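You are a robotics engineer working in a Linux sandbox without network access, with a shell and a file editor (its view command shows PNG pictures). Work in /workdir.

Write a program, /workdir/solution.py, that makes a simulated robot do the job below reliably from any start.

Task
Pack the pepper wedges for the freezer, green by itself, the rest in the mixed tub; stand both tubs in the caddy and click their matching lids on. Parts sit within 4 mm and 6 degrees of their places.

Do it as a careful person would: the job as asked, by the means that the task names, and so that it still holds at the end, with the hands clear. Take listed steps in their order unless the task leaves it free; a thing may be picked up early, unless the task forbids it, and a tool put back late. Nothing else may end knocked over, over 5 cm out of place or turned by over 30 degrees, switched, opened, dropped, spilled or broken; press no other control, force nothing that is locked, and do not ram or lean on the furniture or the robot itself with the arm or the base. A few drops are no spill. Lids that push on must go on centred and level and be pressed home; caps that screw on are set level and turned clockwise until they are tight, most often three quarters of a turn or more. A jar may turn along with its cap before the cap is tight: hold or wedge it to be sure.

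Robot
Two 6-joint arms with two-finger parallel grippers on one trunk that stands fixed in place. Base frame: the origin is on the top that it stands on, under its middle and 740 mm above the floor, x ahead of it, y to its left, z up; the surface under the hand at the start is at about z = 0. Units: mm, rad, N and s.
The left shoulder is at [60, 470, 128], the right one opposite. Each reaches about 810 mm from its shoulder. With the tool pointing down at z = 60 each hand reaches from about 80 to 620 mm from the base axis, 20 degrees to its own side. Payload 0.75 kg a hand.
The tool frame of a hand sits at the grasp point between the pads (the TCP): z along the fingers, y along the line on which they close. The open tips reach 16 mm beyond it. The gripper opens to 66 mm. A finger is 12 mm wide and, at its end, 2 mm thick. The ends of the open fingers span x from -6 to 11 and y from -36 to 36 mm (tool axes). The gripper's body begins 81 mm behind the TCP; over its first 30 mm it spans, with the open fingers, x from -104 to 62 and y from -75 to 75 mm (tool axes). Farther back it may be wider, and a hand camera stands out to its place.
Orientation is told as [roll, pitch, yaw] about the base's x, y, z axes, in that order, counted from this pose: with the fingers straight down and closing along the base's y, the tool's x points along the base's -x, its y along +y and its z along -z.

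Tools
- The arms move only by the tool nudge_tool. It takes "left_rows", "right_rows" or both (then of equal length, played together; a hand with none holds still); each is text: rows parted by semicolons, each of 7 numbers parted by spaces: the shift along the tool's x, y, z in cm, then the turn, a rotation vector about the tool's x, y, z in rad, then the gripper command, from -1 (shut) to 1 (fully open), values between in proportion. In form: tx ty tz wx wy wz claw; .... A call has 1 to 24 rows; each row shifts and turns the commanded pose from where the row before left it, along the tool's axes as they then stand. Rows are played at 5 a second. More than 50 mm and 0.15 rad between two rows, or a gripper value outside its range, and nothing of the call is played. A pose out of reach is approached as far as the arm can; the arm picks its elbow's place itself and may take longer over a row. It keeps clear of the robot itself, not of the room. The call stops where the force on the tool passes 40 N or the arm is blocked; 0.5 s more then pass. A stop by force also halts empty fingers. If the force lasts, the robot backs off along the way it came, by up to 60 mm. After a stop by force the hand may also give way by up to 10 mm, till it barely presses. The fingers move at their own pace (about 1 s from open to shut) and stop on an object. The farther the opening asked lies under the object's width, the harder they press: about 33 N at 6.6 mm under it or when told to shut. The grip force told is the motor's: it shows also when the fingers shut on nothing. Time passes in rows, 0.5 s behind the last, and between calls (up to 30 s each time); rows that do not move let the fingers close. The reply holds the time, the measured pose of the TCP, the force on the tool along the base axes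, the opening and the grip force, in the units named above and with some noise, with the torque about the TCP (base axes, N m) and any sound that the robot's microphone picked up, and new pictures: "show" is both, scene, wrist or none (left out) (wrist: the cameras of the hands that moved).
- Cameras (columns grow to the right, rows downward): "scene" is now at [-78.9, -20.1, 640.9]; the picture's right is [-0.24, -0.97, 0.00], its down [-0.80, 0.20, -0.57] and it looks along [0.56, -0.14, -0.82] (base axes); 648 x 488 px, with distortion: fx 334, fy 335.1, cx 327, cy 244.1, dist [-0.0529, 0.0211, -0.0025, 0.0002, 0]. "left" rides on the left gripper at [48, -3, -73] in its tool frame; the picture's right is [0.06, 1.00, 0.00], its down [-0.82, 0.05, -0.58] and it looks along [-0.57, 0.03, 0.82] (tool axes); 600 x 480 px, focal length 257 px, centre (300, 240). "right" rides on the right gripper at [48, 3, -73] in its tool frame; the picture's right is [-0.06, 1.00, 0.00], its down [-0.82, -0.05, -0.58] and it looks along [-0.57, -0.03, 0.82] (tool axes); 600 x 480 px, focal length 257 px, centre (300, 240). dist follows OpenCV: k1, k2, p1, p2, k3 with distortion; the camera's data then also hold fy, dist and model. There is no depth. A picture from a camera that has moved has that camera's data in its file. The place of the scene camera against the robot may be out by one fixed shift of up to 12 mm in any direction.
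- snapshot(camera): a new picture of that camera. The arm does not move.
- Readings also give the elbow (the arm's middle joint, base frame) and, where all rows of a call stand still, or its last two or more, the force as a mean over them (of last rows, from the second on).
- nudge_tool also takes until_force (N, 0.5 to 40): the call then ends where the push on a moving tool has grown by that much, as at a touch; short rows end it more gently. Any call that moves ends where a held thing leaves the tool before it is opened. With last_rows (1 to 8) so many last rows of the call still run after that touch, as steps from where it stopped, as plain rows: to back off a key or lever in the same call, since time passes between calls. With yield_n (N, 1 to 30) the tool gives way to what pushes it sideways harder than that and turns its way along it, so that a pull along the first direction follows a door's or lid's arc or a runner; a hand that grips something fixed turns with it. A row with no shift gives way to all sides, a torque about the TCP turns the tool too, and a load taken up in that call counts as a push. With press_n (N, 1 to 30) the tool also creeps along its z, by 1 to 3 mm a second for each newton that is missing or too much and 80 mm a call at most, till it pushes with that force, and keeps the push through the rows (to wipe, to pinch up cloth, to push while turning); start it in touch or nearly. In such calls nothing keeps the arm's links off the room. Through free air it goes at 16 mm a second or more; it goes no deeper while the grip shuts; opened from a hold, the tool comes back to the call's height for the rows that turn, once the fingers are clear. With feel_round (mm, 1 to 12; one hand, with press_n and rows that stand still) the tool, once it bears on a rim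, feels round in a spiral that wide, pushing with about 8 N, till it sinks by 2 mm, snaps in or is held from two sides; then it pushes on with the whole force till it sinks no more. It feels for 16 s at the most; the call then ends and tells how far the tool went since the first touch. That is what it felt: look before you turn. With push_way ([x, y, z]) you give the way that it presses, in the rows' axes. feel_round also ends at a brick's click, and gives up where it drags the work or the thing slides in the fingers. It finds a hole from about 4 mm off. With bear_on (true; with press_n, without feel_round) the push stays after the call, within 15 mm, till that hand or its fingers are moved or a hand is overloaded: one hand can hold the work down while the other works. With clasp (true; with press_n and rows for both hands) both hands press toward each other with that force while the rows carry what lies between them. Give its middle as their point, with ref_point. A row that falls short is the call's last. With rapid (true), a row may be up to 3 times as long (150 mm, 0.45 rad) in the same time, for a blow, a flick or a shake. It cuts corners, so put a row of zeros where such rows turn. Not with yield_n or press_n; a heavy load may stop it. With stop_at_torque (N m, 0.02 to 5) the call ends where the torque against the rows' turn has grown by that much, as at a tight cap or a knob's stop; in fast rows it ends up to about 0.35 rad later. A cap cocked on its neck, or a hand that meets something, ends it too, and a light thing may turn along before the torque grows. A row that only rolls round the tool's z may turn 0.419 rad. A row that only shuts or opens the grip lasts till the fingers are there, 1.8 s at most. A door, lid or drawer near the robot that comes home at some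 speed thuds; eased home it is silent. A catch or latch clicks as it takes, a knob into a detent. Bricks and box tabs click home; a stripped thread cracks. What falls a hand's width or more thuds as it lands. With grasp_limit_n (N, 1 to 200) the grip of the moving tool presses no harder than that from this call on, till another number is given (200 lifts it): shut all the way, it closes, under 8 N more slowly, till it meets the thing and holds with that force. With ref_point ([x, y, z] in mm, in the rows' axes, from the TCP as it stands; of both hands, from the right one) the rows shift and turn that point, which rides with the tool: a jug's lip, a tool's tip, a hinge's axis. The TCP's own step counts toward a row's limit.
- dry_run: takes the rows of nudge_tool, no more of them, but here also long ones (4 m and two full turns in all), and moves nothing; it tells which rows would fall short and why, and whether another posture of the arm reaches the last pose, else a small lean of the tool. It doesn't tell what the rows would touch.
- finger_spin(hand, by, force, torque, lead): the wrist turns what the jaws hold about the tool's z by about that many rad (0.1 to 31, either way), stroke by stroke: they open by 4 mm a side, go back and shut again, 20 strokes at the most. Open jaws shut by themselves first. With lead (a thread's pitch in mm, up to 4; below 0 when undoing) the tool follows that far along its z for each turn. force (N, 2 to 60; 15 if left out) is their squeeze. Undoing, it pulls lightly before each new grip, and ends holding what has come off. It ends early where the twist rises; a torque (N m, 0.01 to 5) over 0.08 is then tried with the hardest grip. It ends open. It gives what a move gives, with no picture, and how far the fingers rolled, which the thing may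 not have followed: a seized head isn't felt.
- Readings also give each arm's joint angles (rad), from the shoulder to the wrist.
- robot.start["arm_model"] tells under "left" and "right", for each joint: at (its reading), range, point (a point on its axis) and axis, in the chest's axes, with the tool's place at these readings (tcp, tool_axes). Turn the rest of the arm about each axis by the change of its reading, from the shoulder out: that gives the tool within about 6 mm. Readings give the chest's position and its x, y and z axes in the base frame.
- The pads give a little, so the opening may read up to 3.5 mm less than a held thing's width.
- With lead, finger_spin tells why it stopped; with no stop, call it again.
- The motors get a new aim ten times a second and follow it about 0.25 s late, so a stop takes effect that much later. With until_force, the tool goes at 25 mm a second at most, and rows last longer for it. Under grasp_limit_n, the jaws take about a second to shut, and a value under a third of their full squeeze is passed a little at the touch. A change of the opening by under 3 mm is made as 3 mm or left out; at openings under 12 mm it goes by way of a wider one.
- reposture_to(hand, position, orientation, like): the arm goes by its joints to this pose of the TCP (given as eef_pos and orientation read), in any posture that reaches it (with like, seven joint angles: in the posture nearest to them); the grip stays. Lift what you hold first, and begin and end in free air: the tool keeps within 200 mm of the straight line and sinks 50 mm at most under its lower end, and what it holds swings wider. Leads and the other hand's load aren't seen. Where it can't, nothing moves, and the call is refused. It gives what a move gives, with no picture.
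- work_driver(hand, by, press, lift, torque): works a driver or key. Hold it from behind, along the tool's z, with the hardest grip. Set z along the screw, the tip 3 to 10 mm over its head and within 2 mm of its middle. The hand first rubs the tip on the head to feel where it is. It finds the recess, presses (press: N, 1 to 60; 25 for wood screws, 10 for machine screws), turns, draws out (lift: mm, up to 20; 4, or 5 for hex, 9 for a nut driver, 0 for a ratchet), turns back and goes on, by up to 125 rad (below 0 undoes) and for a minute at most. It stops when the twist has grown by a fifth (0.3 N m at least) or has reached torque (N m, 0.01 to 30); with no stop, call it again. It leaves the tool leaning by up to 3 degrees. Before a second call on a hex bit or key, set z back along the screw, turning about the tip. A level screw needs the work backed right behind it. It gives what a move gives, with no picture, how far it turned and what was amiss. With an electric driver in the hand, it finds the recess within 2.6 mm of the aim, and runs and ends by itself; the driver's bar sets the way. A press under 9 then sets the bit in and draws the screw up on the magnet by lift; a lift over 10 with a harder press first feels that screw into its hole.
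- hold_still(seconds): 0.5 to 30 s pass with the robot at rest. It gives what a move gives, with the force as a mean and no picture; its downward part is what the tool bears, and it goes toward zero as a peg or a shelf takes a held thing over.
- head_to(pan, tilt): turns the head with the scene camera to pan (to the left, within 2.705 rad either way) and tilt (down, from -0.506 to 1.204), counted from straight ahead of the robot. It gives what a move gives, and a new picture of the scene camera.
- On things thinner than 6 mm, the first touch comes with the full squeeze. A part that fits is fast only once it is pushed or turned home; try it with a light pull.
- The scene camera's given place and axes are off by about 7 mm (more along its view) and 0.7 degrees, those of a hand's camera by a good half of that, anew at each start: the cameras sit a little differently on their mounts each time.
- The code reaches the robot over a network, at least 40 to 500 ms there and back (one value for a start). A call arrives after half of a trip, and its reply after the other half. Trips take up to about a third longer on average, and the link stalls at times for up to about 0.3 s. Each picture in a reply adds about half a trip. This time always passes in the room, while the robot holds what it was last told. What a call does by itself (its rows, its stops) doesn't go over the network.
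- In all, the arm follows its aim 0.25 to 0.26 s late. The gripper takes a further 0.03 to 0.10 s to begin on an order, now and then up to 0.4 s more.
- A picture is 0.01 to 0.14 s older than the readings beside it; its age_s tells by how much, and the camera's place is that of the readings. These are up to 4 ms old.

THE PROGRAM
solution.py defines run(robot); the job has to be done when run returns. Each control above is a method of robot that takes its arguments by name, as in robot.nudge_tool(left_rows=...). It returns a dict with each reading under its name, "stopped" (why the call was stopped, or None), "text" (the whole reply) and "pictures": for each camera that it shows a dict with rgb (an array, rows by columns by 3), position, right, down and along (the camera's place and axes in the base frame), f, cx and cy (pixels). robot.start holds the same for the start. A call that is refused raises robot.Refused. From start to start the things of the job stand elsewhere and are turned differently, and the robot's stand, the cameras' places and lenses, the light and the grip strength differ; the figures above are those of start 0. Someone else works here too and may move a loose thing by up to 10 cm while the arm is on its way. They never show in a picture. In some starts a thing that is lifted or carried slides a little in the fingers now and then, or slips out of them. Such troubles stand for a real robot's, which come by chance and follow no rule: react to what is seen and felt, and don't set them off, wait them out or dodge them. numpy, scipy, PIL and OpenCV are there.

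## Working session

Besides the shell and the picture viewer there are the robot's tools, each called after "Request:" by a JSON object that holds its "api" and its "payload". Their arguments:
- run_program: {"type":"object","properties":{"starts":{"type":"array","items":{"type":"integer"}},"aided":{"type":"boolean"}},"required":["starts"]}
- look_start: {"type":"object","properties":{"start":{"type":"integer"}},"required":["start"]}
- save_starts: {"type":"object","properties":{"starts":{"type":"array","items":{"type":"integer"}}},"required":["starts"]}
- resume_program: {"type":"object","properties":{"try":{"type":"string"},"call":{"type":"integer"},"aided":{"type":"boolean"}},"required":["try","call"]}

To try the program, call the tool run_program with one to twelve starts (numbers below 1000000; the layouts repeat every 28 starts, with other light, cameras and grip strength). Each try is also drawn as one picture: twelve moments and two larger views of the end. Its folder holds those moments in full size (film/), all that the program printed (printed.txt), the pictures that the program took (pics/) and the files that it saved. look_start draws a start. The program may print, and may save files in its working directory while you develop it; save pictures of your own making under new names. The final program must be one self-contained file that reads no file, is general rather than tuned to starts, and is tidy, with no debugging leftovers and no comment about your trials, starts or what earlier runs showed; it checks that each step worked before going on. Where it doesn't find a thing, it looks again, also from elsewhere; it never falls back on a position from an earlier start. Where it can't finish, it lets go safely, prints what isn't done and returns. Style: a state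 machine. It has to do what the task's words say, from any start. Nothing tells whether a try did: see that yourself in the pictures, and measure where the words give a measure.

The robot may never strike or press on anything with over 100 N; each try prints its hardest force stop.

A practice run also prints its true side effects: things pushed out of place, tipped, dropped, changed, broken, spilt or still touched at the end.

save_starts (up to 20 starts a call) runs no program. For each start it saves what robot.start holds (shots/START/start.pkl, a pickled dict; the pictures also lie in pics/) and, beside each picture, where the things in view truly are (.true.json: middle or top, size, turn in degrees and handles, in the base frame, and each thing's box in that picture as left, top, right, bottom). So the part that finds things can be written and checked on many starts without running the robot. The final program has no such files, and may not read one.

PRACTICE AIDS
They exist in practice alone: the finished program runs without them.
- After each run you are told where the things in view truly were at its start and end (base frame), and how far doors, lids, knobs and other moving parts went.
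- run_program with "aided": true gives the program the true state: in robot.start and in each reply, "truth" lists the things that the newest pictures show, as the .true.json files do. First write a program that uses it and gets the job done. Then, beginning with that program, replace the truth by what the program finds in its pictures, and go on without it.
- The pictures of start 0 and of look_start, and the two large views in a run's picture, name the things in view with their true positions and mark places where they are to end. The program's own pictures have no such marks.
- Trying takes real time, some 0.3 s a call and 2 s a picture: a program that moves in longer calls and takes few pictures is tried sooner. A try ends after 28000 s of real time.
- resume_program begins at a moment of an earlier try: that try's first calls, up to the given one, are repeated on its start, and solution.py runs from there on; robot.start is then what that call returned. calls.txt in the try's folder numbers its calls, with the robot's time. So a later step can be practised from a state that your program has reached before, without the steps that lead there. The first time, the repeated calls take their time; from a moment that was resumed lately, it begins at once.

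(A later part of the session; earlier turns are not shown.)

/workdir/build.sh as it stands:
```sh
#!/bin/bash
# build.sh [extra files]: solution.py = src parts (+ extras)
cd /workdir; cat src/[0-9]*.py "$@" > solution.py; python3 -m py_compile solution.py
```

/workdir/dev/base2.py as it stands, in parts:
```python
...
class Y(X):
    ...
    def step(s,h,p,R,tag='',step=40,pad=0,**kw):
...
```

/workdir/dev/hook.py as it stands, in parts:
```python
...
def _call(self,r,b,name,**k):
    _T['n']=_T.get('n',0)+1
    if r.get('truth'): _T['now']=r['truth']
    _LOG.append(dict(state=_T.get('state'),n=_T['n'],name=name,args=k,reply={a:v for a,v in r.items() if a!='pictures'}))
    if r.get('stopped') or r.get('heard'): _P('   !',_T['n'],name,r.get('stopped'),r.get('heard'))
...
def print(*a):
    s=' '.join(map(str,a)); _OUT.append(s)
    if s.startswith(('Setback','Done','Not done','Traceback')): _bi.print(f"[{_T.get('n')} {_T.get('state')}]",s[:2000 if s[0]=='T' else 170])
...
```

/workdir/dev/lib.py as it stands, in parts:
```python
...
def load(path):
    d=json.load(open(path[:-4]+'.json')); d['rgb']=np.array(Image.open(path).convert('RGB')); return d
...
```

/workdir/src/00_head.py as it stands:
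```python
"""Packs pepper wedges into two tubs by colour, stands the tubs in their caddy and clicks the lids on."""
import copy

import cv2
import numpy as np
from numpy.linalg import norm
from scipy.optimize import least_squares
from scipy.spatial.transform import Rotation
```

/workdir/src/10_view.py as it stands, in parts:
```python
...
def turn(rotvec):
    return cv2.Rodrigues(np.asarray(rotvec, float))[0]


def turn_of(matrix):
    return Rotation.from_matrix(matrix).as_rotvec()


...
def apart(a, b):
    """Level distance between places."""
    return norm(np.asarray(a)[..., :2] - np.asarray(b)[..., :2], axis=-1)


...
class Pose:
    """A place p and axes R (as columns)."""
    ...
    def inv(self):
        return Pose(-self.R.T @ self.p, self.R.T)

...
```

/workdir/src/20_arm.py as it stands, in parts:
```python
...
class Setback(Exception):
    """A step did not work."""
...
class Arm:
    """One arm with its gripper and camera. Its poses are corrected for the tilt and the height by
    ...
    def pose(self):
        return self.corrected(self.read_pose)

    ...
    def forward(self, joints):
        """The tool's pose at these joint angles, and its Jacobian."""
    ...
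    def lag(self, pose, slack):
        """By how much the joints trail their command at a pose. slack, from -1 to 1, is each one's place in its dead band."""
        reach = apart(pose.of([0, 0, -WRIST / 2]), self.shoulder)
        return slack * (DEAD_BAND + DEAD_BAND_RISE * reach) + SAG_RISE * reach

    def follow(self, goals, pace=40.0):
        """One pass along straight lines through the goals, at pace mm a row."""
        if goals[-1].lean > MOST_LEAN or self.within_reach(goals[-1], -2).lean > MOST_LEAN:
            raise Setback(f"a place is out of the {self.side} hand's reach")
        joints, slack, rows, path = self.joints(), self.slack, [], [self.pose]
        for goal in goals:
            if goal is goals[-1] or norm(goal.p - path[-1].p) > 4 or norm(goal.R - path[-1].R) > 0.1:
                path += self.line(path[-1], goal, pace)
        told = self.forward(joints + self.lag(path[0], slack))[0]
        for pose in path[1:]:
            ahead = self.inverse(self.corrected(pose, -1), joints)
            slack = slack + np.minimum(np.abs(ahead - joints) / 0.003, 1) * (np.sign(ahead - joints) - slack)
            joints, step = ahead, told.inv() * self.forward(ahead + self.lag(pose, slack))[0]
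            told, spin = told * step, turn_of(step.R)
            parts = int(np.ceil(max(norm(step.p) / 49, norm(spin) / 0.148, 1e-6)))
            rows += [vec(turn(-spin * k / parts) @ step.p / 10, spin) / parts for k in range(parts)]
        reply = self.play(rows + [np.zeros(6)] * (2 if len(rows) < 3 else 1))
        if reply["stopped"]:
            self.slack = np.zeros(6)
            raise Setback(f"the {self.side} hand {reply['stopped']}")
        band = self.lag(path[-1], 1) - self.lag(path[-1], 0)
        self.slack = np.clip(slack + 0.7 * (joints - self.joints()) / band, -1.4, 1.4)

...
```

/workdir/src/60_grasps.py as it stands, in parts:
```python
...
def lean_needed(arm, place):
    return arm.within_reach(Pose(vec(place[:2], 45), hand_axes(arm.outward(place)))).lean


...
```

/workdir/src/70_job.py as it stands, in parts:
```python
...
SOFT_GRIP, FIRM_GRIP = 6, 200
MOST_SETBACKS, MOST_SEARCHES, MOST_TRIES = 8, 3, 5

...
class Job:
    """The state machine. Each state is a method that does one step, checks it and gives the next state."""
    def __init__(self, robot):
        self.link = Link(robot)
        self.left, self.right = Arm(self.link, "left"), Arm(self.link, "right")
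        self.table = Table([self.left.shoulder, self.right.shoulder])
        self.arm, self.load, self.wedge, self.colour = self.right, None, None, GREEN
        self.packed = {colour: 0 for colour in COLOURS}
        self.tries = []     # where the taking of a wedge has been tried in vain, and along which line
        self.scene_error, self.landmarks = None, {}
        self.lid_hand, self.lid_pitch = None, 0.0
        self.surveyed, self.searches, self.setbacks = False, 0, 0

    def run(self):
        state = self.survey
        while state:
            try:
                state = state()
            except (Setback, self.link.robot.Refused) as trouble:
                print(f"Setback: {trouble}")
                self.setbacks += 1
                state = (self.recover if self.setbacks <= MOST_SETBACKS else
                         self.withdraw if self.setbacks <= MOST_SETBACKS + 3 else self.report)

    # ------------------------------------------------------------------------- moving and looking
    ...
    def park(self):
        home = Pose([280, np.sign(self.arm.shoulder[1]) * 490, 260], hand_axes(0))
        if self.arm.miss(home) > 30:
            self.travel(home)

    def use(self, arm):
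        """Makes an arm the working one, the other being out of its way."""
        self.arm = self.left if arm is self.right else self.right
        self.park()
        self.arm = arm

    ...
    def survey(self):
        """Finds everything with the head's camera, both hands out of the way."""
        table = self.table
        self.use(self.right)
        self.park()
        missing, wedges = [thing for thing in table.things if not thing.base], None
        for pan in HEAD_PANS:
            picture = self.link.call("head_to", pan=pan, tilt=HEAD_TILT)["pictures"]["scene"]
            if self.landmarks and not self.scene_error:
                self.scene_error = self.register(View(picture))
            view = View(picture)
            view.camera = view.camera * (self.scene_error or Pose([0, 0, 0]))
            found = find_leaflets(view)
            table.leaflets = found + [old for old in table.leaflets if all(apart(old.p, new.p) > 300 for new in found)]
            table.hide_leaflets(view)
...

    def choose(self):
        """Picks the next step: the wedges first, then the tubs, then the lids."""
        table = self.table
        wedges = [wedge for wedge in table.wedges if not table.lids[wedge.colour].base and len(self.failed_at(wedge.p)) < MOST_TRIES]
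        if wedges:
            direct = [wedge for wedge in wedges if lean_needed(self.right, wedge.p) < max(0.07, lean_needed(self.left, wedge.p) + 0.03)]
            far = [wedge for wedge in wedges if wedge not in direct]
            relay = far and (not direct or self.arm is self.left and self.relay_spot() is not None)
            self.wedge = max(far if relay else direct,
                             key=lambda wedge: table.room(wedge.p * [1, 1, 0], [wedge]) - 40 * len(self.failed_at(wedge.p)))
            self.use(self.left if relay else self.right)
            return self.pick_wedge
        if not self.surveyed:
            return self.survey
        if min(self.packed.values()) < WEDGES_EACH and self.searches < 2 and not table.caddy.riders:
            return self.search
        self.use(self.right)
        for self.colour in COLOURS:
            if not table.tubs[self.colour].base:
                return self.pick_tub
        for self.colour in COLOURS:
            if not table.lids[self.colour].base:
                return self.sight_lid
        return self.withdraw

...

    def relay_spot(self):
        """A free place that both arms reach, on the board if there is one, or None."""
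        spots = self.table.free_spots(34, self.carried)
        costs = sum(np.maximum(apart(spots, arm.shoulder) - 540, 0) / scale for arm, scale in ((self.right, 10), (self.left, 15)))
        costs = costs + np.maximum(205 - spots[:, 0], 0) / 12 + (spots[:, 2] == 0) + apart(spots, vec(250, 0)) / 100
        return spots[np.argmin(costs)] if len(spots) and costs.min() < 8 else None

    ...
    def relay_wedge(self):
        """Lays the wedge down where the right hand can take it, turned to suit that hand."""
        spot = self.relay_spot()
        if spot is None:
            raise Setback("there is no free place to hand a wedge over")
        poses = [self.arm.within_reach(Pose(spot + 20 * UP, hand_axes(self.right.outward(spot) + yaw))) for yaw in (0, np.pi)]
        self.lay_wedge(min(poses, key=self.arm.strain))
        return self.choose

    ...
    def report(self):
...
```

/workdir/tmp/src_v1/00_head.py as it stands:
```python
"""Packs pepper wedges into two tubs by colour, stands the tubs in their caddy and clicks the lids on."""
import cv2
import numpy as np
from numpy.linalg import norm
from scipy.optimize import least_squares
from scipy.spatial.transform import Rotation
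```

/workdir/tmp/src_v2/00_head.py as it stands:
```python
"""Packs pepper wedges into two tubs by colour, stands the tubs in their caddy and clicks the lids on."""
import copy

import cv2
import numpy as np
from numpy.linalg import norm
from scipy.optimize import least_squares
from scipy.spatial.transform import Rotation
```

View /workdir/tmp/loop.png

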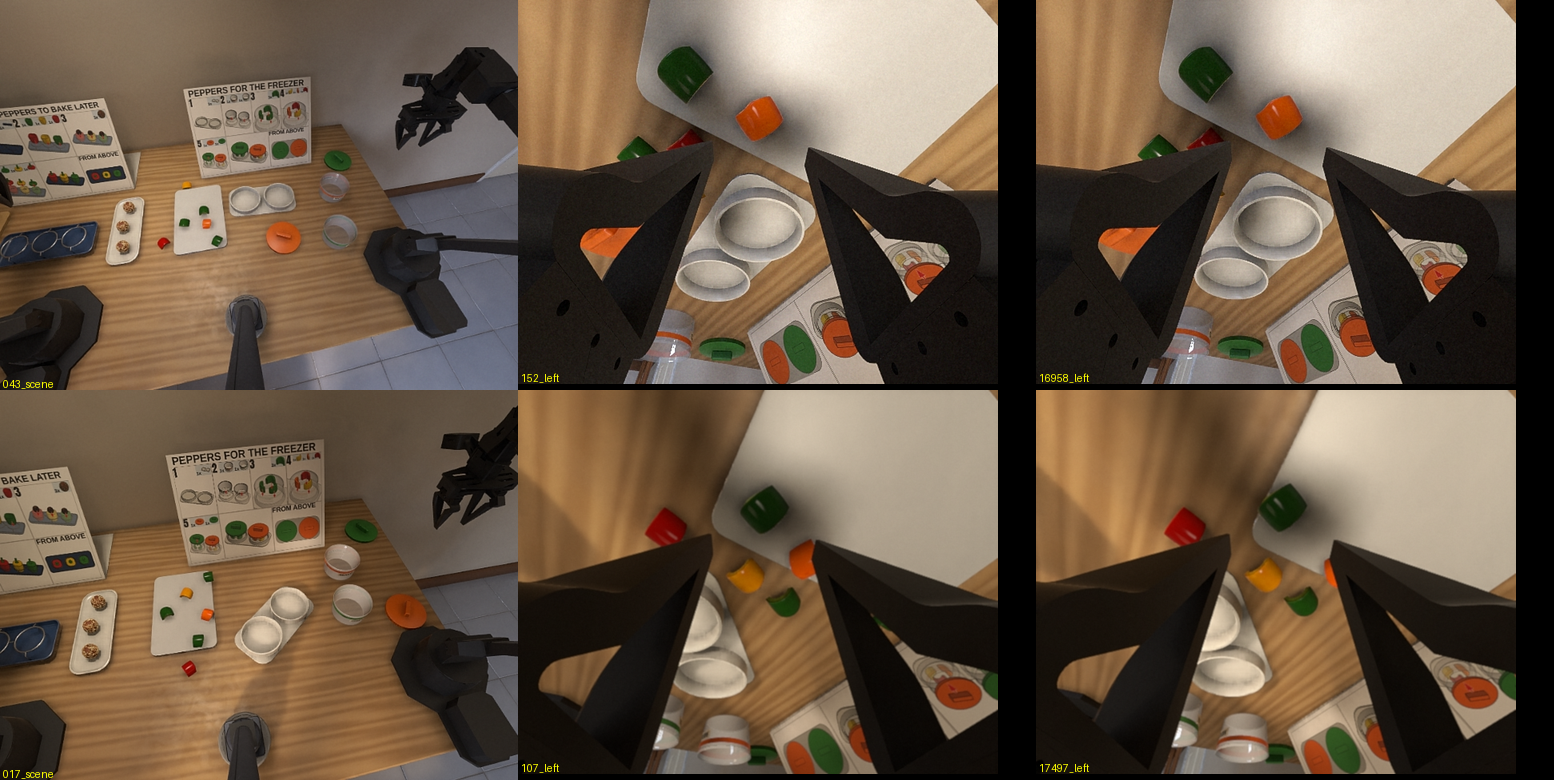

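```bash
cd /workdir; rm -rf runs/018_start1/.link runs/018_start2/.link; for s in 1 2; do python3 - <<E
import glob,os
for f in glob.glob('runs/018_start$s/pics/*'):
    if int(os.path.basename(f).split('_')[0])>200: os.remove(f)
E
done; ls runs/018_start15; sed -n '240,250p' runs/018_start15/calls.txt | cut -c1-200; python3 - <<'E'
import pickle,numpy as np
np.set_printoptions(suppress=True,precision=2,linewidth=200)
L=pickle.load(open('runs/018_start15/log.pkl','rb'))
for e in L:
    if 243<=e['n']<=248:
        r=e['reply']; print(e['n'],e['name'],r['t'],r['right_eef_pos'],r['right_orientation'],r['right_force'],r['right_torque'],r['right_joint angles'],r['right_elbow'])
        if e['n'] in(245,246,247): 
            for row in e['args']['right_rows'].split(';'): print('      ',row)
E
grep -c . runs/018_start{4,15,26}/trace.txt; grep -h -e Setback -e '^   !' runs/018_start{4,15,26}/trace.txt | cut -c1-200
```

```text
calls.txt
film
film.png
log.pkl
pics
printed.txt
solution.py
trace.txt
240 474.8 s nudge_tool
241 476.5 s nudge_tool
242 477.9 s nudge_tool
243 479.4 s nudge_tool
244 481.4 s nudge_tool
245 487.7 s nudge_tool
246 493.3 s nudge_tool
247 497.0 s nudge_tool
248 498.2 s nudge_tool
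249 502.1 s nudge_tool
250 502.3 s snapshot
243 nudge_tool 479.4 [552.6, -502.9, 25.1] [-0.021, 0.028, -2.147] [2.1, -0.4, 7.9] [0.02, 0.17, 0.05] [-0.08, 0.6, 0.0, 1.374, 0.038, 1.173, 2.051] [278.3, -487.7, 342.1]
244 nudge_tool 481.4 [552.5, -502.4, 55.6] [-0.024, 0.028, -2.145] [-2.8, 0.5, -8.8] [-0.05, -0.42, 0.05] [-0.08, 0.562, 0.0, 1.33, 0.038, 1.257, 2.051] [269.9, -486.9, 350.1]
245 nudge_tool 487.7 [398.6, -470.1, 119.6] [0.033, 0.04, -0.883] [-3.2, -0.5, -2.8] [0.05, -0.29, -0.07] [-0.03, 0.0, 0.0, 1.943, 0.056, 1.203, 0.833] [119.1, -472.2, 428.1]
       0.0109 -0.0240 -0.6496 0.0016 -0.0009 -0.0000 -1.0000
        0.0320 -0.0354 -1.4354 -0.0001 -0.0001 0.0001 -1.0000
        0.0461 -0.0515 -2.0501 -0.0001 -0.0002 0.0001 -1.0000
        0.0324 -0.0366 -1.4346 -0.0000 -0.0001 0.0001 -1.0000
        0.0139 -0.0158 -0.6147 -0.0000 -0.0000 0.0000 -1.0000
        -0.3142 -0.9583 0.5350 0.0074 -0.0017 -0.0108 -1.0000
        -0.5398 -1.7690 0.0712 0.0030 0.0054 -0.0101 -1.0000
        -0.8864 -2.4587 0.0745 0.0019 0.0061 -0.0105 -1.0000
        -0.8772 -2.4571 0.0620 0.0019 0.0056 -0.0107 -1.0000
        -0.8511 -2.4643 0.0736 0.0027 0.0025 -0.0107 -1.0000
        -0.8248 -2.4716 0.0843 0.0034 -0.0000 -0.0106 -1.0000
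        -0.5585 -1.7353 0.0619 0.0026 -0.0007 -0.0075 -1.0000
        -0.2336 -0.7453 0.0271 0.0011 -0.0003 -0.0024 -1.0000
        -0.0002 0.0026 0.0075 0.0004 -0.0003 -0.0368 -1.0000
        -0.0010 0.0064 0.0182 0.0011 -0.0007 -0.0840 -1.0000
        -0.0023 0.0104 0.0281 0.0017 -0.0009 -0.1200 -1.0000
        -0.0042 0.0119 0.0300 0.0018 -0.0007 -0.1200 -1.0000
        -0.0066 0.0129 0.0314 0.0019 -0.0006 -0.1200 -1.0000
        -0.0095 0.0133 0.0322 0.0020 -0.0004 -0.1201 -1.0000
        -0.0123 0.0128 0.0322 0.0020 -0.0003 -0.1201 -1.0000
        -0.0149 0.0114 0.0314 0.0019 -0.0002 -0.1201 -1.0000
        -0.0167 0.0092 0.0299 0.0019 -0.0001 -0.1201 -1.0000
        -0.0176 0.0065 0.0276 0.0018 -0.0000 -0.1201 -1.0000
        -0.0173 0.0037 0.0248 0.0017 0.0001 -0.1201 -1.0000
246 nudge_tool 493.3 [346.0, -202.6, 115.6] [0.003, 0.009, 1.27] [-10.7, -9.6, -4.2] [0.31, -0.26, -0.05] [0.754, 0.171, 0.0, 1.731, -0.003, 1.248, -0.517] [140.1, -395.1, 413.1]
       -0.0160 0.0011 0.0214 0.0015 0.0001 -0.1201 -1.0000
        -0.0139 -0.0009 0.0175 0.0014 0.0001 -0.1201 -1.0000
        -0.0112 -0.0024 0.0132 0.0013 0.0001 -0.1201 -1.0000
        -0.0082 -0.0032 0.0086 0.0011 0.0000 -0.1201 -1.0000
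        -0.0050 -0.0034 0.0035 0.0010 -0.0001 -0.1200 -1.0000
        -0.0019 -0.0031 -0.0024 0.0010 -0.0002 -0.1200 -1.0000
        -0.0002 -0.0022 -0.0093 0.0009 -0.0006 -0.1200 -1.0000
        0.0018 -0.0013 -0.0151 0.0010 -0.0011 -0.1200 -1.0000
        0.0042 -0.0001 -0.0206 0.0012 -0.0015 -0.1200 -1.0000
        0.0069 0.0016 -0.0254 0.0015 -0.0017 -0.1200 -1.0000
        0.0097 0.0040 -0.0291 0.0018 -0.0018 -0.1200 -1.0000
        0.0082 0.0047 -0.0215 0.0014 -0.0012 -0.0840 -1.0000
        0.0036 0.0025 -0.0090 0.0006 -0.0004 -0.0360 -1.0000
        -0.1743 0.8812 -0.1912 0.0023 -0.0062 -0.0138 -1.0000
        -0.7694 1.7999 0.0746 -0.0028 -0.0028 -0.0472 -1.0000
        -1.1709 2.5470 0.0968 -0.0054 -0.0026 -0.0698 -1.0000
        -1.3288 2.4386 0.0987 -0.0048 -0.0011 -0.0703 -1.0000
        -1.8463 2.1105 0.8186 -0.0142 0.0195 -0.0698 -1.0000
        -1.5105 2.2433 0.1417 -0.0016 0.0114 -0.0721 -1.0000
        -1.8038 2.0720 0.1539 0.0040 0.0073 -0.0713 -1.0000
        -1.9667 1.9681 0.1800 0.0074 0.0104 -0.0706 -1.0000
        -2.1004 1.8247 0.1632 0.0089 0.0110 -0.0705 -1.0000
        -2.2226 1.6722 0.0684 0.0051 0.0063 -0.0706 -1.0000
        -2.3300 1.5030 -0.0295 0.0021 0.0025 -0.0796 -1.0000
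247 nudge_tool 497.0 [501.6, -217.0, 104.7] [0.056, -0.003, 1.515] [-9.0, -3.2, -4.3] [-0.05, -0.12, -0.09] [0.508, 0.606, 0.0, 1.087, 0.033, 1.494, -1.011] [252.1, -363.0, 341.0]
       -2.4255 1.2733 -0.0786 0.0010 0.0008 -0.0706 -1.0000
        -2.4337 0.9260 -0.0508 0.0005 0.0000 -0.0706 -1.0000
        -1.1002 -1.0622 0.1374 -0.0008 -0.0007 -0.0492 -1.0000
        -1.7635 2.8101 -0.3444 -0.0002 -0.0001 -0.0070 -1.0000
        -1.7832 2.7977 -0.3436 -0.0002 -0.0001 -0.0070 -1.0000
        -1.8029 2.7852 -0.3427 -0.0002 -0.0001 -0.0070 -1.0000
        2.3413 -4.2621 0.5026 -0.0000 0.0000 -0.0000 -1.0000
        2.3413 -4.2621 0.5026 -0.0000 0.0000 -0.0000 -1.0000
        2.3413 -4.2621 0.5026 -0.0000 0.0000 -0.0000 -1.0000
        2.3413 -4.2622 0.5025 -0.0000 0.0000 -0.0000 -1.0000
        2.3413 -4.2622 0.5025 -0.0000 0.0000 -0.0000 -1.0000
        2.3413 -4.2622 0.5025 -0.0000 0.0000 -0.0000 -1.0000
        2.3413 -4.2622 0.5025 -0.0000 0.0000 -0.0000 -1.0000
        2.3413 -4.2622 0.5025 -0.0000 0.0000 -0.0000 -1.0000
        2.3413 -4.2622 0.5025 -0.0000 0.0000 -0.0000 -1.0000
        2.3413 -4.2622 0.5025 -0.0000 0.0000 -0.0000 -1.0000
        2.3413 -4.2622 0.5025 -0.0000 0.0000 -0.0000 -1.0000
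        2.3413 -4.2622 0.5025 -0.0000 0.0000 -0.0000 -1.0000
        2.3412 -4.2622 0.5025 -0.0000 0.0000 -0.0000 -1.0000
        2.3412 -4.2622 0.5025 -0.0000 0.0000 -0.0000 -1.0000
        2.3412 -4.2622 0.5025 -0.0000 0.0000 -0.0000 -1.0000
        2.3412 -4.2622 0.5025 -0.0000 0.0000 -0.0000 -1.0000
        2.3412 -4.2622 0.5025 -0.0000 0.0000 -0.0000 -1.0000
        2.3412 -4.2622 0.5025 -0.0000 0.0000 -0.0000 -1.0000
248 nudge_tool 498.2 [508.9, -216.3, 123.7] [0.059, -0.021, 1.531] [-26.3, -10.0, -0.5] [0.07, -0.46, -0.17] [0.496, 0.625, 0.0, 0.991, 0.047, 1.566, -1.038] [257.2, -364.0, 336.8]
runs/018_start4/trace.txt:374
runs/018_start15/trace.txt:399
runs/018_start26/trace.txt:365
   ! 257 nudge_tool None snap
   ! 284 nudge_tool None snap
   ! 247 nudge_tool stopped in row 14 (right hand): the force on the tool passed its limit at 59 N (the readings are from after the stop); the commanded pose is now the measured one None
Setback: the right hand stopped in row 14 (right hand): the force on the tool passed its limit at 59 N (the readings are from after the stop); the commanded pose is now the measured one
   ! 275 nudge_tool None snap
   ! 301 nudge_tool None snap
   ! 251 nudge_tool None snap
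   ! 277 nudge_tool None snap
```

View /workdir/runs/018_start15/film.png

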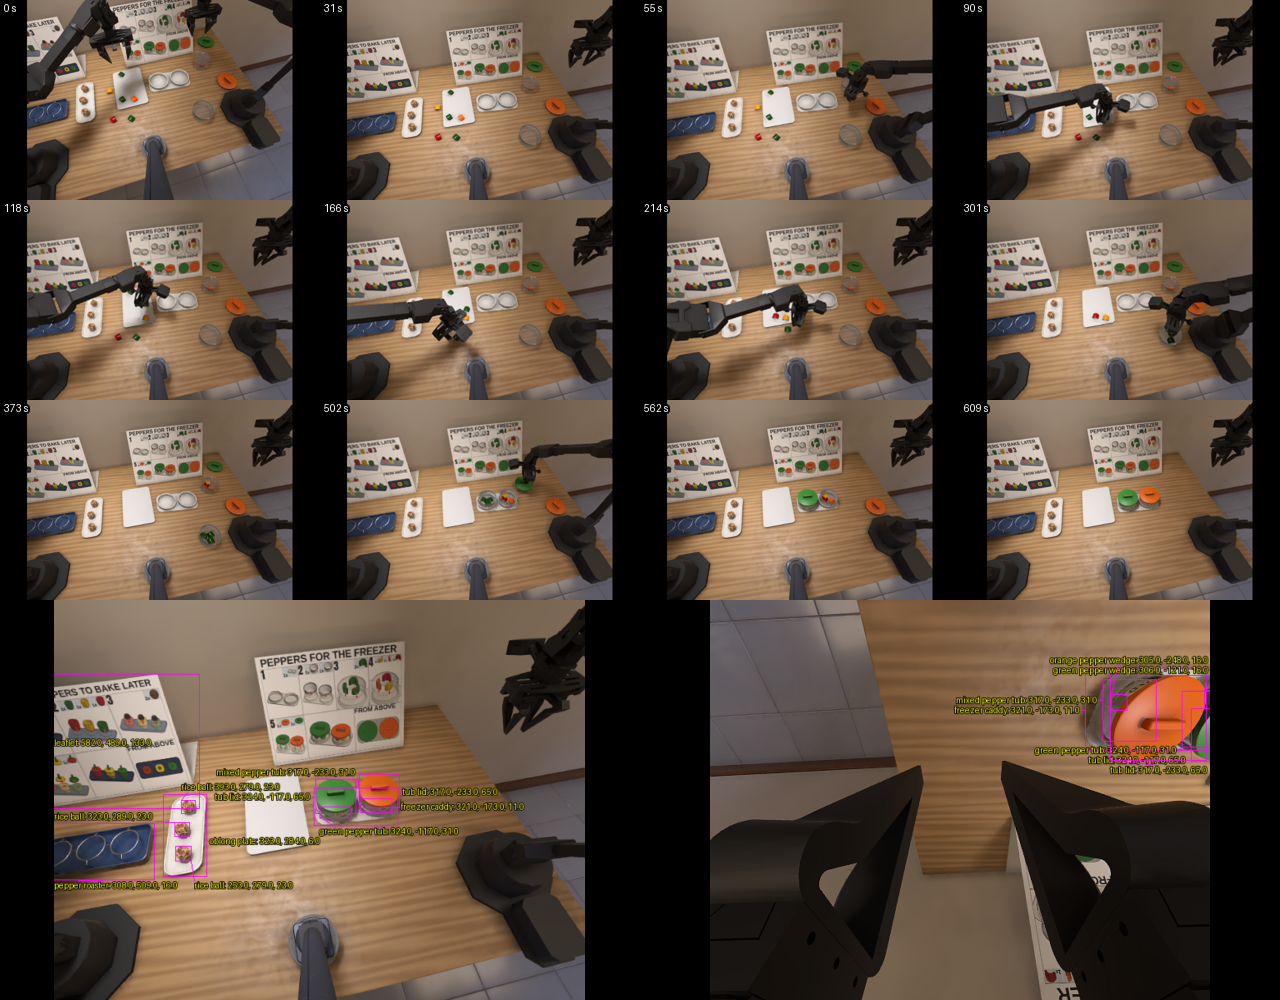

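```bash
cd /workdir; cat src/10_view.py; python3 - <<'E'
import numpy as np
exec(open('src/00_head.py').read()+open('src/10_view.py').read())
told=Pose([300,0,100],turn([.1,.2,.3]))
for k in range(58):
    new=Pose([300+k,k,100],turn([.1,.2,.3+.1*k])); step=told.inv()*new; told=told*step
    if k>36 and k%3==0: print(k,'step %.1f mm'%norm(step.p),'off-orthonormal %.1e'%norm(told.R@told.R.T-np.eye(3)))
E
grep -c '^\[' runs/018_start{4,15,26}/trace.txt
```

```text
# ----------------------------------------------------------------------------- geometry

UP = np.array([0.0, 0.0, 1.0])


def vec(*parts):
    return np.hstack(parts).astype(float)


def unit(v):
    return v / np.maximum(norm(v, axis=-1, keepdims=True), 1e-9)


def turn(rotvec):
    return cv2.Rodrigues(np.asarray(rotvec, float))[0]


def turn_of(matrix):
    return Rotation.from_matrix(matrix).as_rotvec()


def about_z(angle):
    return turn([0, 0, angle])


def heading(angle):
    return np.array([np.cos(angle), np.sin(angle), 0.0])


def bearing(v):
    return np.arctan2(v[1], v[0])


def wrap(angle, period=2 * np.pi):
    return (angle + period / 2) % period - period / 2


def apart(a, b):
    """Level distance between places."""
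    return norm(np.asarray(a)[..., :2] - np.asarray(b)[..., :2], axis=-1)


def swing(a, b):
    """The shortest rotation that takes direction a to direction b."""
    axis = np.cross(unit(a), unit(b))
    return turn(unit(axis) * np.arctan2(norm(axis), unit(a) @ unit(b)))


class Pose:
    """A place p and axes R (as columns)."""

    def __init__(self, p, R=None):
        self.p = np.array(p, float)
        self.R = np.eye(3) if R is None else np.array(R, float)

    def __mul__(self, other):
        return Pose(self.p + self.R @ other.p, self.R @ other.R)

    def inv(self):
        return Pose(-self.R.T @ self.p, self.R.T)

    def of(self, points):
        return np.asarray(points, float) @ self.R.T + self.p

    def shifted(self, by):
        return Pose(self.p + by, self.R)

    def spun(self, angle):
        """Turned about its own z."""
        return Pose(self.p, self.R @ about_z(angle))

    def upright(self, height):
        """Set upright about the point at this height on its z."""
        return Pose(self.of(height * UP) - height * UP, about_z(self.yaw))

    @property
    def yaw(self):
        return bearing(self.R[:, 0])

    @property
    def lean(self):
        return np.arccos(np.clip(abs(self.R[2, 2]), 0, 1))


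def standing(xy, z=0.0, yaw=0.0):
    return Pose([xy[0], xy[1], z], about_z(yaw))


# ----------------------------------------------------------------------------- pictures

LIGHT, WARM, TINT = 0, 1, 2


class View:
    """A picture with its camera. Its channels are the logarithms of brightness, of warmth (wood
    against white things) and of tint (red against green), so that shadows do not change a colour."""

    def __init__(self, picture, camera=None):
        axes = np.array([picture["right"], picture["down"], picture["along"]], float).T
        self.camera = camera or Pose(picture["position"], turn(turn_of(axes)))
        self.focal = vec(picture["f"], picture.get("fy", picture["f"]))
        self.centre = vec(picture["cx"], picture["cy"]) - 0.5
        self.dist = np.array(picture.get("dist", np.zeros(5)), float)
        self.rgb = cv2.GaussianBlur(np.asarray(picture["rgb"], np.float32), (0, 0), 0.7)
        r, g, b = np.moveaxis(np.log(self.rgb + 6), -1, 0)
        self.channels = np.dstack([(r + g + b) / 3, r - b, r - 1.7 * g + 0.7 * b])
        self.clear = np.ones(self.rgb.shape[:2], np.float32)
        self.read = self.tool = None                # of a hand's camera: the hand's pose as read, and corrected
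        self.slack = 20, 20, 4, 0.01, 0.01, 0.1     # how far a thing that stands level may seem out of place

    def project(self, points):
        c = (np.asarray(points, float) - self.camera.p) @ self.camera.R
        x, y = np.moveaxis(np.clip(c[..., :2] / np.maximum(c[..., 2:], 1.0), -2.2, 2.2), -1, 0)
        k1, k2, p1, p2, k3 = self.dist
        r2 = np.minimum(x * x + y * y, 2.5)
        gain = 1 + r2 * (k1 + r2 * (k2 + r2 * k3))
        u = x * gain + 2 * p1 * x * y + p2 * (r2 + 2 * x * x)
        v = y * gain + 2 * p2 * x * y + p1 * (r2 + 2 * y * y)
        return np.stack([u, v], -1) * self.focal + self.centre

    def rays(self, pixels):
        flat = (np.asarray(pixels, float).reshape(-1, 1, 2) - self.centre) / self.focal
        xy = cv2.undistortPoints(flat, np.eye(3), self.dist)[:, 0]
        return (np.c_[xy, np.ones(len(xy))] @ self.camera.R.T).reshape(np.shape(pixels)[:-1] + (3,))

    def onto(self, pixels, z):
        """Where the pixels' rays meet the level plane at height z."""
        rays = self.rays(pixels)
        return self.camera.p + rays * (z - self.camera.p[2]) / np.minimum(rays[..., 2:], -1e-3)

    @staticmethod
    def sample(image, pixels):
        grid = np.asarray(pixels, np.float32).reshape(-1, np.shape(pixels)[-2], 2)
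        got = cv2.remap(image, grid, None, cv2.INTER_LINEAR, borderMode=cv2.BORDER_REPLICATE)
        return got.reshape(np.shape(pixels)[:-1] + image.shape[2:])

    def cover(self, points, margin=0):
        """A mask of the pixels within the outline of the points."""
        mask = np.zeros(self.clear.shape, np.uint8)
        hull = cv2.convexHull(np.round(self.project(points) * 4).astype(np.int32))
        cv2.fillConvexPoly(mask, hull, 1, shift=2)
        return cv2.dilate(mask, np.ones((2 * margin + 1,) * 2, np.uint8)) > 0

    def hide(self, points, margin=0):
        self.clear[self.cover(points, margin)] = 0

    def shows(self, pixels):
        """Which pixels lie in the picture and are not hidden."""
        size = np.array(self.clear.shape[::-1])
        inside = ((pixels > 1) & (pixels < size - 2)).all(-1)
        return inside & (self.sample(self.clear, pixels) > 0.99)


# ----------------------------------------------------------------------------- fitting outlines

def marks(at, along, out, channel, contrast, stripe=False):
    """Rows that tell where a thing shows an edge: its point, direction and outward side, and by
    about how much a channel rises outward. A stripe stands out from at - out to at + out."""
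    rows = np.zeros((len(at), 12))
    rows[:, :3], rows[:, 3:6], rows[:, 6:9] = at, along, out
    rows[:, 9:] = channel, contrast, stripe
    return rows


def circle(count):
    angle = (np.arange(count) + 0.5) * 2 * np.pi / count
    radial = np.c_[np.cos(angle), np.sin(angle), np.zeros(count)]
    return radial, np.cross(UP, radial)


def responses(view, pose, rows, reach):
    """How well each mark matches the picture at each half-pixel shift across it."""
    at, out = pose.of(rows[:, :3]), rows[:, 6:9] @ pose.R.T
    pixels = view.project(at)
    along = unit(view.project(at + 0.5 * rows[:, 3:6] @ pose.R.T) - pixels)
    across = np.c_[along[:, 1], -along[:, 0]]
    width = ((view.project(at + out) - pixels) * across).sum(1)
    across *= np.where(width < 0, -1, 1)[:, None]
    shifts = np.arange(-reach, reach + 0.01, 0.5)
    index = np.arange(len(rows)), slice(None), rows[:, 9].astype(int)

    def level(offset):
        line = pixels[:, None] + (shifts + offset[:, None])[..., None] * across[:, None]
        return sum(view.sample(view.channels, line + k * along[:, None])[index] for k in (-1.5, 0, 1.5)) / 3

    stripe = rows[:, 11] > 0
    edge = np.where(stripe, np.maximum(np.abs(width), 1.0), 0)
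    rise = level(edge + 1.1) - level(edge - 1.1)
    if stripe.any():
        fall = level(-edge - 1.1) - level(-edge + 1.1)
        both = -(rise + fall) / 2 / rows[:, 10:11]
        weaker = np.minimum(-rise / rows[:, 10:11], -fall / rows[:, 10:11])
        match = np.where(stripe[:, None], (both + weaker) / 2, rise / rows[:, 10:11])
    else:
        match = rise / rows[:, 10:11]
    room = (edge + 3)[:, None] * across
    shown = view.shows(pixels - room) & view.shows(pixels + room)
    return pixels, across, shifts, match, shown


def find_edges(view, pose, rows, reach):
    """The picture's nearest good edge for each mark: its pixel, its normal and a weight."""
    pixels, across, shifts, match, shown = responses(view, pose, rows, reach)
    peak = np.zeros_like(match, bool)
    peak[:, 1:-1] = (match[:, 1:-1] >= match[:, :-2]) & (match[:, 1:-1] > match[:, 2:])
    merit = np.where(peak, np.tanh(0.7 * match) * (1 - 0.4 * (shifts / reach) ** 2), -1)
    best = np.clip(merit.argmax(1), 1, len(shifts) - 2)
    i = np.arange(len(rows))
    a, b, c = match[i, best - 1], match[i, best], match[i, best + 1]
    shift = shifts[best] + 0.5 * np.clip((c - a) / np.maximum(4 * b - 2 * a - 2 * c, 1e-6), -0.5, 0.5)
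    weight = np.where(shown & peak[i, best] & (b > 0.3), np.minimum(b, 1), 0)
    return pixels + shift[:, None] * across, across, weight, shown


class Fit:
    """A thing's pose as found in a picture, the share of its marks in view, the share of those that
    matched, and the standard errors of its place and of its turn."""

    def __init__(self, pose, shown, matched, errors):
        self.pose, self.shown, self.matched, self.errors = pose, shown, matched, errors

    @property
    def merit(self):
        return self.matched * np.sqrt(self.shown)


def fit_outline(view, shape, guess, slack, reaches=(8, 6, 4, 3, 2, 2)):
    """Moves a shape from the guess till its marks lie on the picture's edges. slack holds how far the
    guess may be out along x, y, z (mm) and about them (rad). shape(eye) gives the marks seen from eye."""
    state, slack = np.zeros(6), np.maximum(np.array(slack, float), 1e-5)

    def posed(s):
        return Pose(guess.p + s[:3], turn(s[3:]) @ guess.R)

    steps = np.diag([0.1, 0.1, 0.1, 1e-3, 1e-3, 1e-3])
    for reach in reaches:
        rows = shape(posed(state).inv().of(view.camera.p))
        if reach > 5 and (rows[:, 9] != LIGHT).sum() > len(rows) / 6:
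            rows = rows[rows[:, 9] != LIGHT]        # from afar, shading misleads
        edges, across, weight, shown = find_edges(view, posed(state), rows, reach)

        def misses(s):
            return ((view.project(posed(s).of(rows[:, :3])) - edges) * across).sum(1)

        miss = misses(state)
        slope = np.array([(misses(state + step) - miss) / step.max() for step in steps]).T
        change = np.zeros(6)
        for scale in (0.5, 0.35, 0.25, 0.25):
            trust = weight / (1 + ((miss + slope @ change) / (scale * reach)) ** 2) ** 2
            normal = slope.T @ (slope * trust[:, None]) + np.diag(slack ** -2.0)
            change = -np.linalg.solve(normal, slope.T @ (trust * miss) + state / slack ** 2)
        state = state + change
    matched = (weight * (np.abs(miss + slope @ change) < 1.0)).sum() / max(shown.sum(), 1)
    return Fit(posed(state), shown.mean(), matched, np.sqrt(np.diag(np.linalg.inv(normal))))

39 step 1.4 mm off-orthonormal 3.8e-04
42 step 1.4 mm off-orthonormal 3.1e-03
45 step 1.4 mm off-orthonormal 2.4e-02
48 step 1.4 mm off-orthonormal 1.8e-01
51 step 1.4 mm off-orthonormal 1.0e+00
54 step 0.5 mm off-orthonormal 1.7e+00
57 step 0.0 mm off-orthonormal 1.7e+00
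runs/018_start4/trace.txt:45
runs/018_start15/trace.txt:52
runs/018_start26/trace.txt:45
```

```bash
cd /workdir; cp -r src tmp/src_v3; python3 - <<'E'
import re
def sub(f,a,b):
    s=open(f).read(); assert s.count(a)==1,(f,a,s.count(a)); open(f,'w').write(s.replace(a,b))
sub('src/20_arm.py','''            joints, step = ahead, told.inv() * self.forward(ahead + self.lag(pose, slack))[0]
            told, spin = told * step, turn_of(step.R)
            parts =''','''            aim = self.forward(ahead + self.lag(pose, slack))[0]
            if norm(aim.p - pose.p) > 45:
                raise Setback(f"the {self.side} arm has no way to a place")
            joints, step, told = ahead, told.inv() * aim, aim
            spin = turn_of(step.R)
            parts =''')
sub('src/70_job.py','''MOST_SETBACKS, MOST_SEARCHES, MOST_TRIES = 8, 3, 5''','''MOST_STEPS, MOST_SEARCHES, MOST_TRIES = 160, 3, 5''')
sub('src/70_job.py','''        self.surveyed, self.searches, self.setbacks = False, 0, 0

    def run(self):
        state = self.survey
        while state:
            try:
                state = state()
            except (Setback, self.link.robot.Refused) as trouble:
                print(f"Setback: {trouble}")
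                self.setbacks += 1
                state = (self.recover if self.setbacks <= MOST_SETBACKS else
                         self.withdraw if self.setbacks <= MOST_SETBACKS + 3 else self.report)
''','''        self.surveyed, self.searches = False, 0

    def run(self):
        """Steps through the states. When the steps run out it withdraws, if it can with an empty hand."""
        state = self.survey
        for steps_left in range(MOST_STEPS, 0, -1):
            if steps_left <= (2 if self.load else 8):
                state = self.withdraw
            try:
                state = state()
            except (Setback, self.link.robot.Refused) as trouble:
                print(f"Setback: {trouble}")
                state = self.recover
            if not state:
                break
        self.report()
''')
sub('src/70_job.py','''        self.use(self.right)
        self.park()
        return self.report
''','''        self.use(self.right)
        self.park()
''')
sub('src/70_job.py','''        self.tries = []     # where the taking of a wedge has been tried in vain, and along which line
''','''        self.tries = []         # where the taking of a wedge has been tried in vain, and along which line
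        self.handovers = []     # where the left hand has laid wedges down for the right one
''')
sub('src/70_job.py','''            direct = [wedge for wedge in wedges if lean_needed(self.right, wedge.p) < max(0.07, lean_needed(self.left, wedge.p) + 0.03)]
            far = [wedge for wedge in wedges if wedge not in direct]
            relay = far and (not direct or self.arm is self.left and self.relay_spot() is not None)
''','''            far = [wedge for wedge in wedges if self.needs_relay(wedge.p)]
            direct = [wedge for wedge in wedges if wedge not in far]
            relay = far and (not direct or self.arm is self.left and self.relay_spot(3.5) is not None)
''')
sub('src/70_job.py','''    def choose(self):
''','''    def needs_relay(self, place):
        """Whether a wedge at a place is one for the left hand to bring nearer to the right one."""
        return (lean_needed(self.right, place) > max(0.07, lean_needed(self.left, place) + 0.03)
                and all(apart(place, spot) > 25 for spot in self.handovers))

    def choose(self):
''')
sub('src/70_job.py','''    def relay_spot(self):
        """A free place that both arms reach, on the board if there is one, or None."""''','''    def relay_spot(self, most_cost):
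        """A free place that both arms reach, on the board if there is one, or None if each is too awkward."""''')
sub('src/70_job.py','''costs.min() < 8 else None''','''costs.min() < most_cost else None''')
sub('src/70_job.py','''        spot = self.relay_spot()
        if spot is None:
            raise Setback("there is no free place to hand a wedge over")
''','''        spot = self.relay_spot(12)
        if spot is None:
            raise Setback("there is no free place to hand a wedge over")
        self.handovers.append(spot)
''')
sub('dev/hook.py','''    _T['n']=_T.get('n',0)+1
''','''    _T['n']=_T.get('n',0)+1
    if _T['n']>700 or _tm.time()-_T.setdefault('t0',_tm.time())>3000: raise RuntimeError('dev cap')
''')
E
grep -n "time" dev/hook.py | head; ./build.sh dev/hook.py; cat dev/lib.py | head -40
```

```text
4:import pickle as _pk, time as _tm, traceback as _tb
23:    if _T['n']>700 or _tm.time()-_T.setdefault('t0',_tm.time())>3000: raise RuntimeError('dev cap')
60:    t0=_tm.process_time(); job=Job(robot)
63:    _bi.print('calls',_T['n'],'t',job.link.now['t'],'cpu %.0f'%(_tm.process_time()-t0),'MB',__import__('resource').getrusage(0).ru_maxrss//1024)
import glob, json, pickle, sys, os
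sys.path.insert(0,'/workdir/dev')
from PIL import Image
for _f in sorted(glob.glob('/workdir/src/[0-9]*.py')): exec(compile(open(_f).read(),_f,'exec'))
np.set_printoptions(linewidth=200,suppress=True,precision=2)
def load(path):
    d=json.load(open(path[:-4]+'.json')); d['rgb']=np.array(Image.open(path).convert('RGB')); return d
def draw(view,items,scale=2,crop=None,text=''):
    im=cv2.resize(np.clip(view.rgb,0,255).astype(np.uint8)[...,::-1],None,fx=scale,fy=scale,interpolation=cv2.INTER_CUBIC).copy()
    for pose,shape in items:
        rows=shape(pose.inv().of(view.camera.p)); e,a,w,s=find_edges(view,pose,rows,2)
        px=view.project(pose.of(rows[:,:3]))
        for p,q,ww,ss in zip(px,e,w,s):
            col=(255,0,0) if not ss else (0,255,0) if ww>0 and norm(p-q)<1 else (0,0,255)
            cv2.circle(im,tuple(np.round((p+.5)*scale-.5).astype(int)),1,col,-1)
    if crop is not None: im=im[int(crop[1]*scale):int(crop[3]*scale),int(crop[0]*scale):int(crop[2]*scale)].copy()
    cv2.putText(im,text,(3,12),0,.45,(0,255,255)); return im
def tile(ims,cols,out='tmp/a.png'):
    h=max(i.shape[0] for i in ims); w=max(i.shape[1] for i in ims); rows=-(-len(ims)//cols)
    W=np.zeros((h*rows,w*cols,3),np.uint8)
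    for k,i in enumerate(ims): W[k//cols*h:k//cols*h+i.shape[0],k%cols*w:k%cols*w+i.shape[1]]=i
    cv2.imwrite(out,W)
def bundle(obs,make,g0,slack,iters=6,reach=3):
    """obs: list of [view,pose]; make(g)->shape; fits shape numbers g with the poses."""
    from scipy.optimize import least_squares
    g=np.array(g0,float)
    for it in range(iters):
        E=[]
        for o in obs:
            o[1]=fit_outline(o[0],make(g),o[1],slack,(reach+2,reach,reach)).pose
            eye=o[1].inv().of(o[0].camera.p); rows=make(g)(eye); E.append((eye,)+find_edges(o[0],o[1],rows,reach if it<iters-2 else 2))
        def res(x):
            out=[]
            for k,(o,(eye,e,a,w,s)) in enumerate(zip(obs,E)):
                d=x[len(g)+6*k:len(g)+6*k+6]; P=Pose(o[1].p+d[:3],turn(d[3:]/100)@o[1].R)
                rows=make(x[:len(g)],g)(eye)
                out.append(((o[0].project(P.of(rows[:,:3]))-e)*a).sum(1)*np.sqrt(w)); out.append(d*.02)
            return np.concatenate(out+[(x[:len(g)]-g0)*.1])
        r=least_squares(res,np.r_[g,np.zeros(6*len(obs))],loss='cauchy',f_scale=.5,max_nfev=12)
        g=r.x[:len(g)].copy()
NEVER run more than 6 starts per call: programs run in this 4 GB sandbox; 12 at once thrashed for 2.5 h and all failed.
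```

```bash
cd /workdir; sed -i 's/if norm(aim.p - pose.p) > 45:/if norm(aim.p - pose.p) > 70:/' src/20_arm.py
./build.sh dev/hook.py; python3 - <<'E'
# offline: the step budget ends a job whose states cycle or always fail
import types
exec(open('/workdir/dev/lib.py').read())
class R: Refused=KeyError
for mode in ('cycle','fail','loaded'):
    j=Job.__new__(Job); j.link=types.SimpleNamespace(robot=R); j.load=(mode=='loaded') or None; n=[0]
    def cyc():
        n[0]+=1
        if mode!='cycle': raise Setback('x')
        return cyc
    j.survey=j.recover=cyc; j.withdraw=(lambda:None) if mode=='cycle' else cyc; j.report=lambda:sys.stderr.write(f'{mode} ended after {n[0]}\n')
    import io,contextlib
    with contextlib.redirect_stdout(io.StringIO()): j.run()
E
```

```text
cycle ended after 152
fail ended after 160
loaded ended after 160
```

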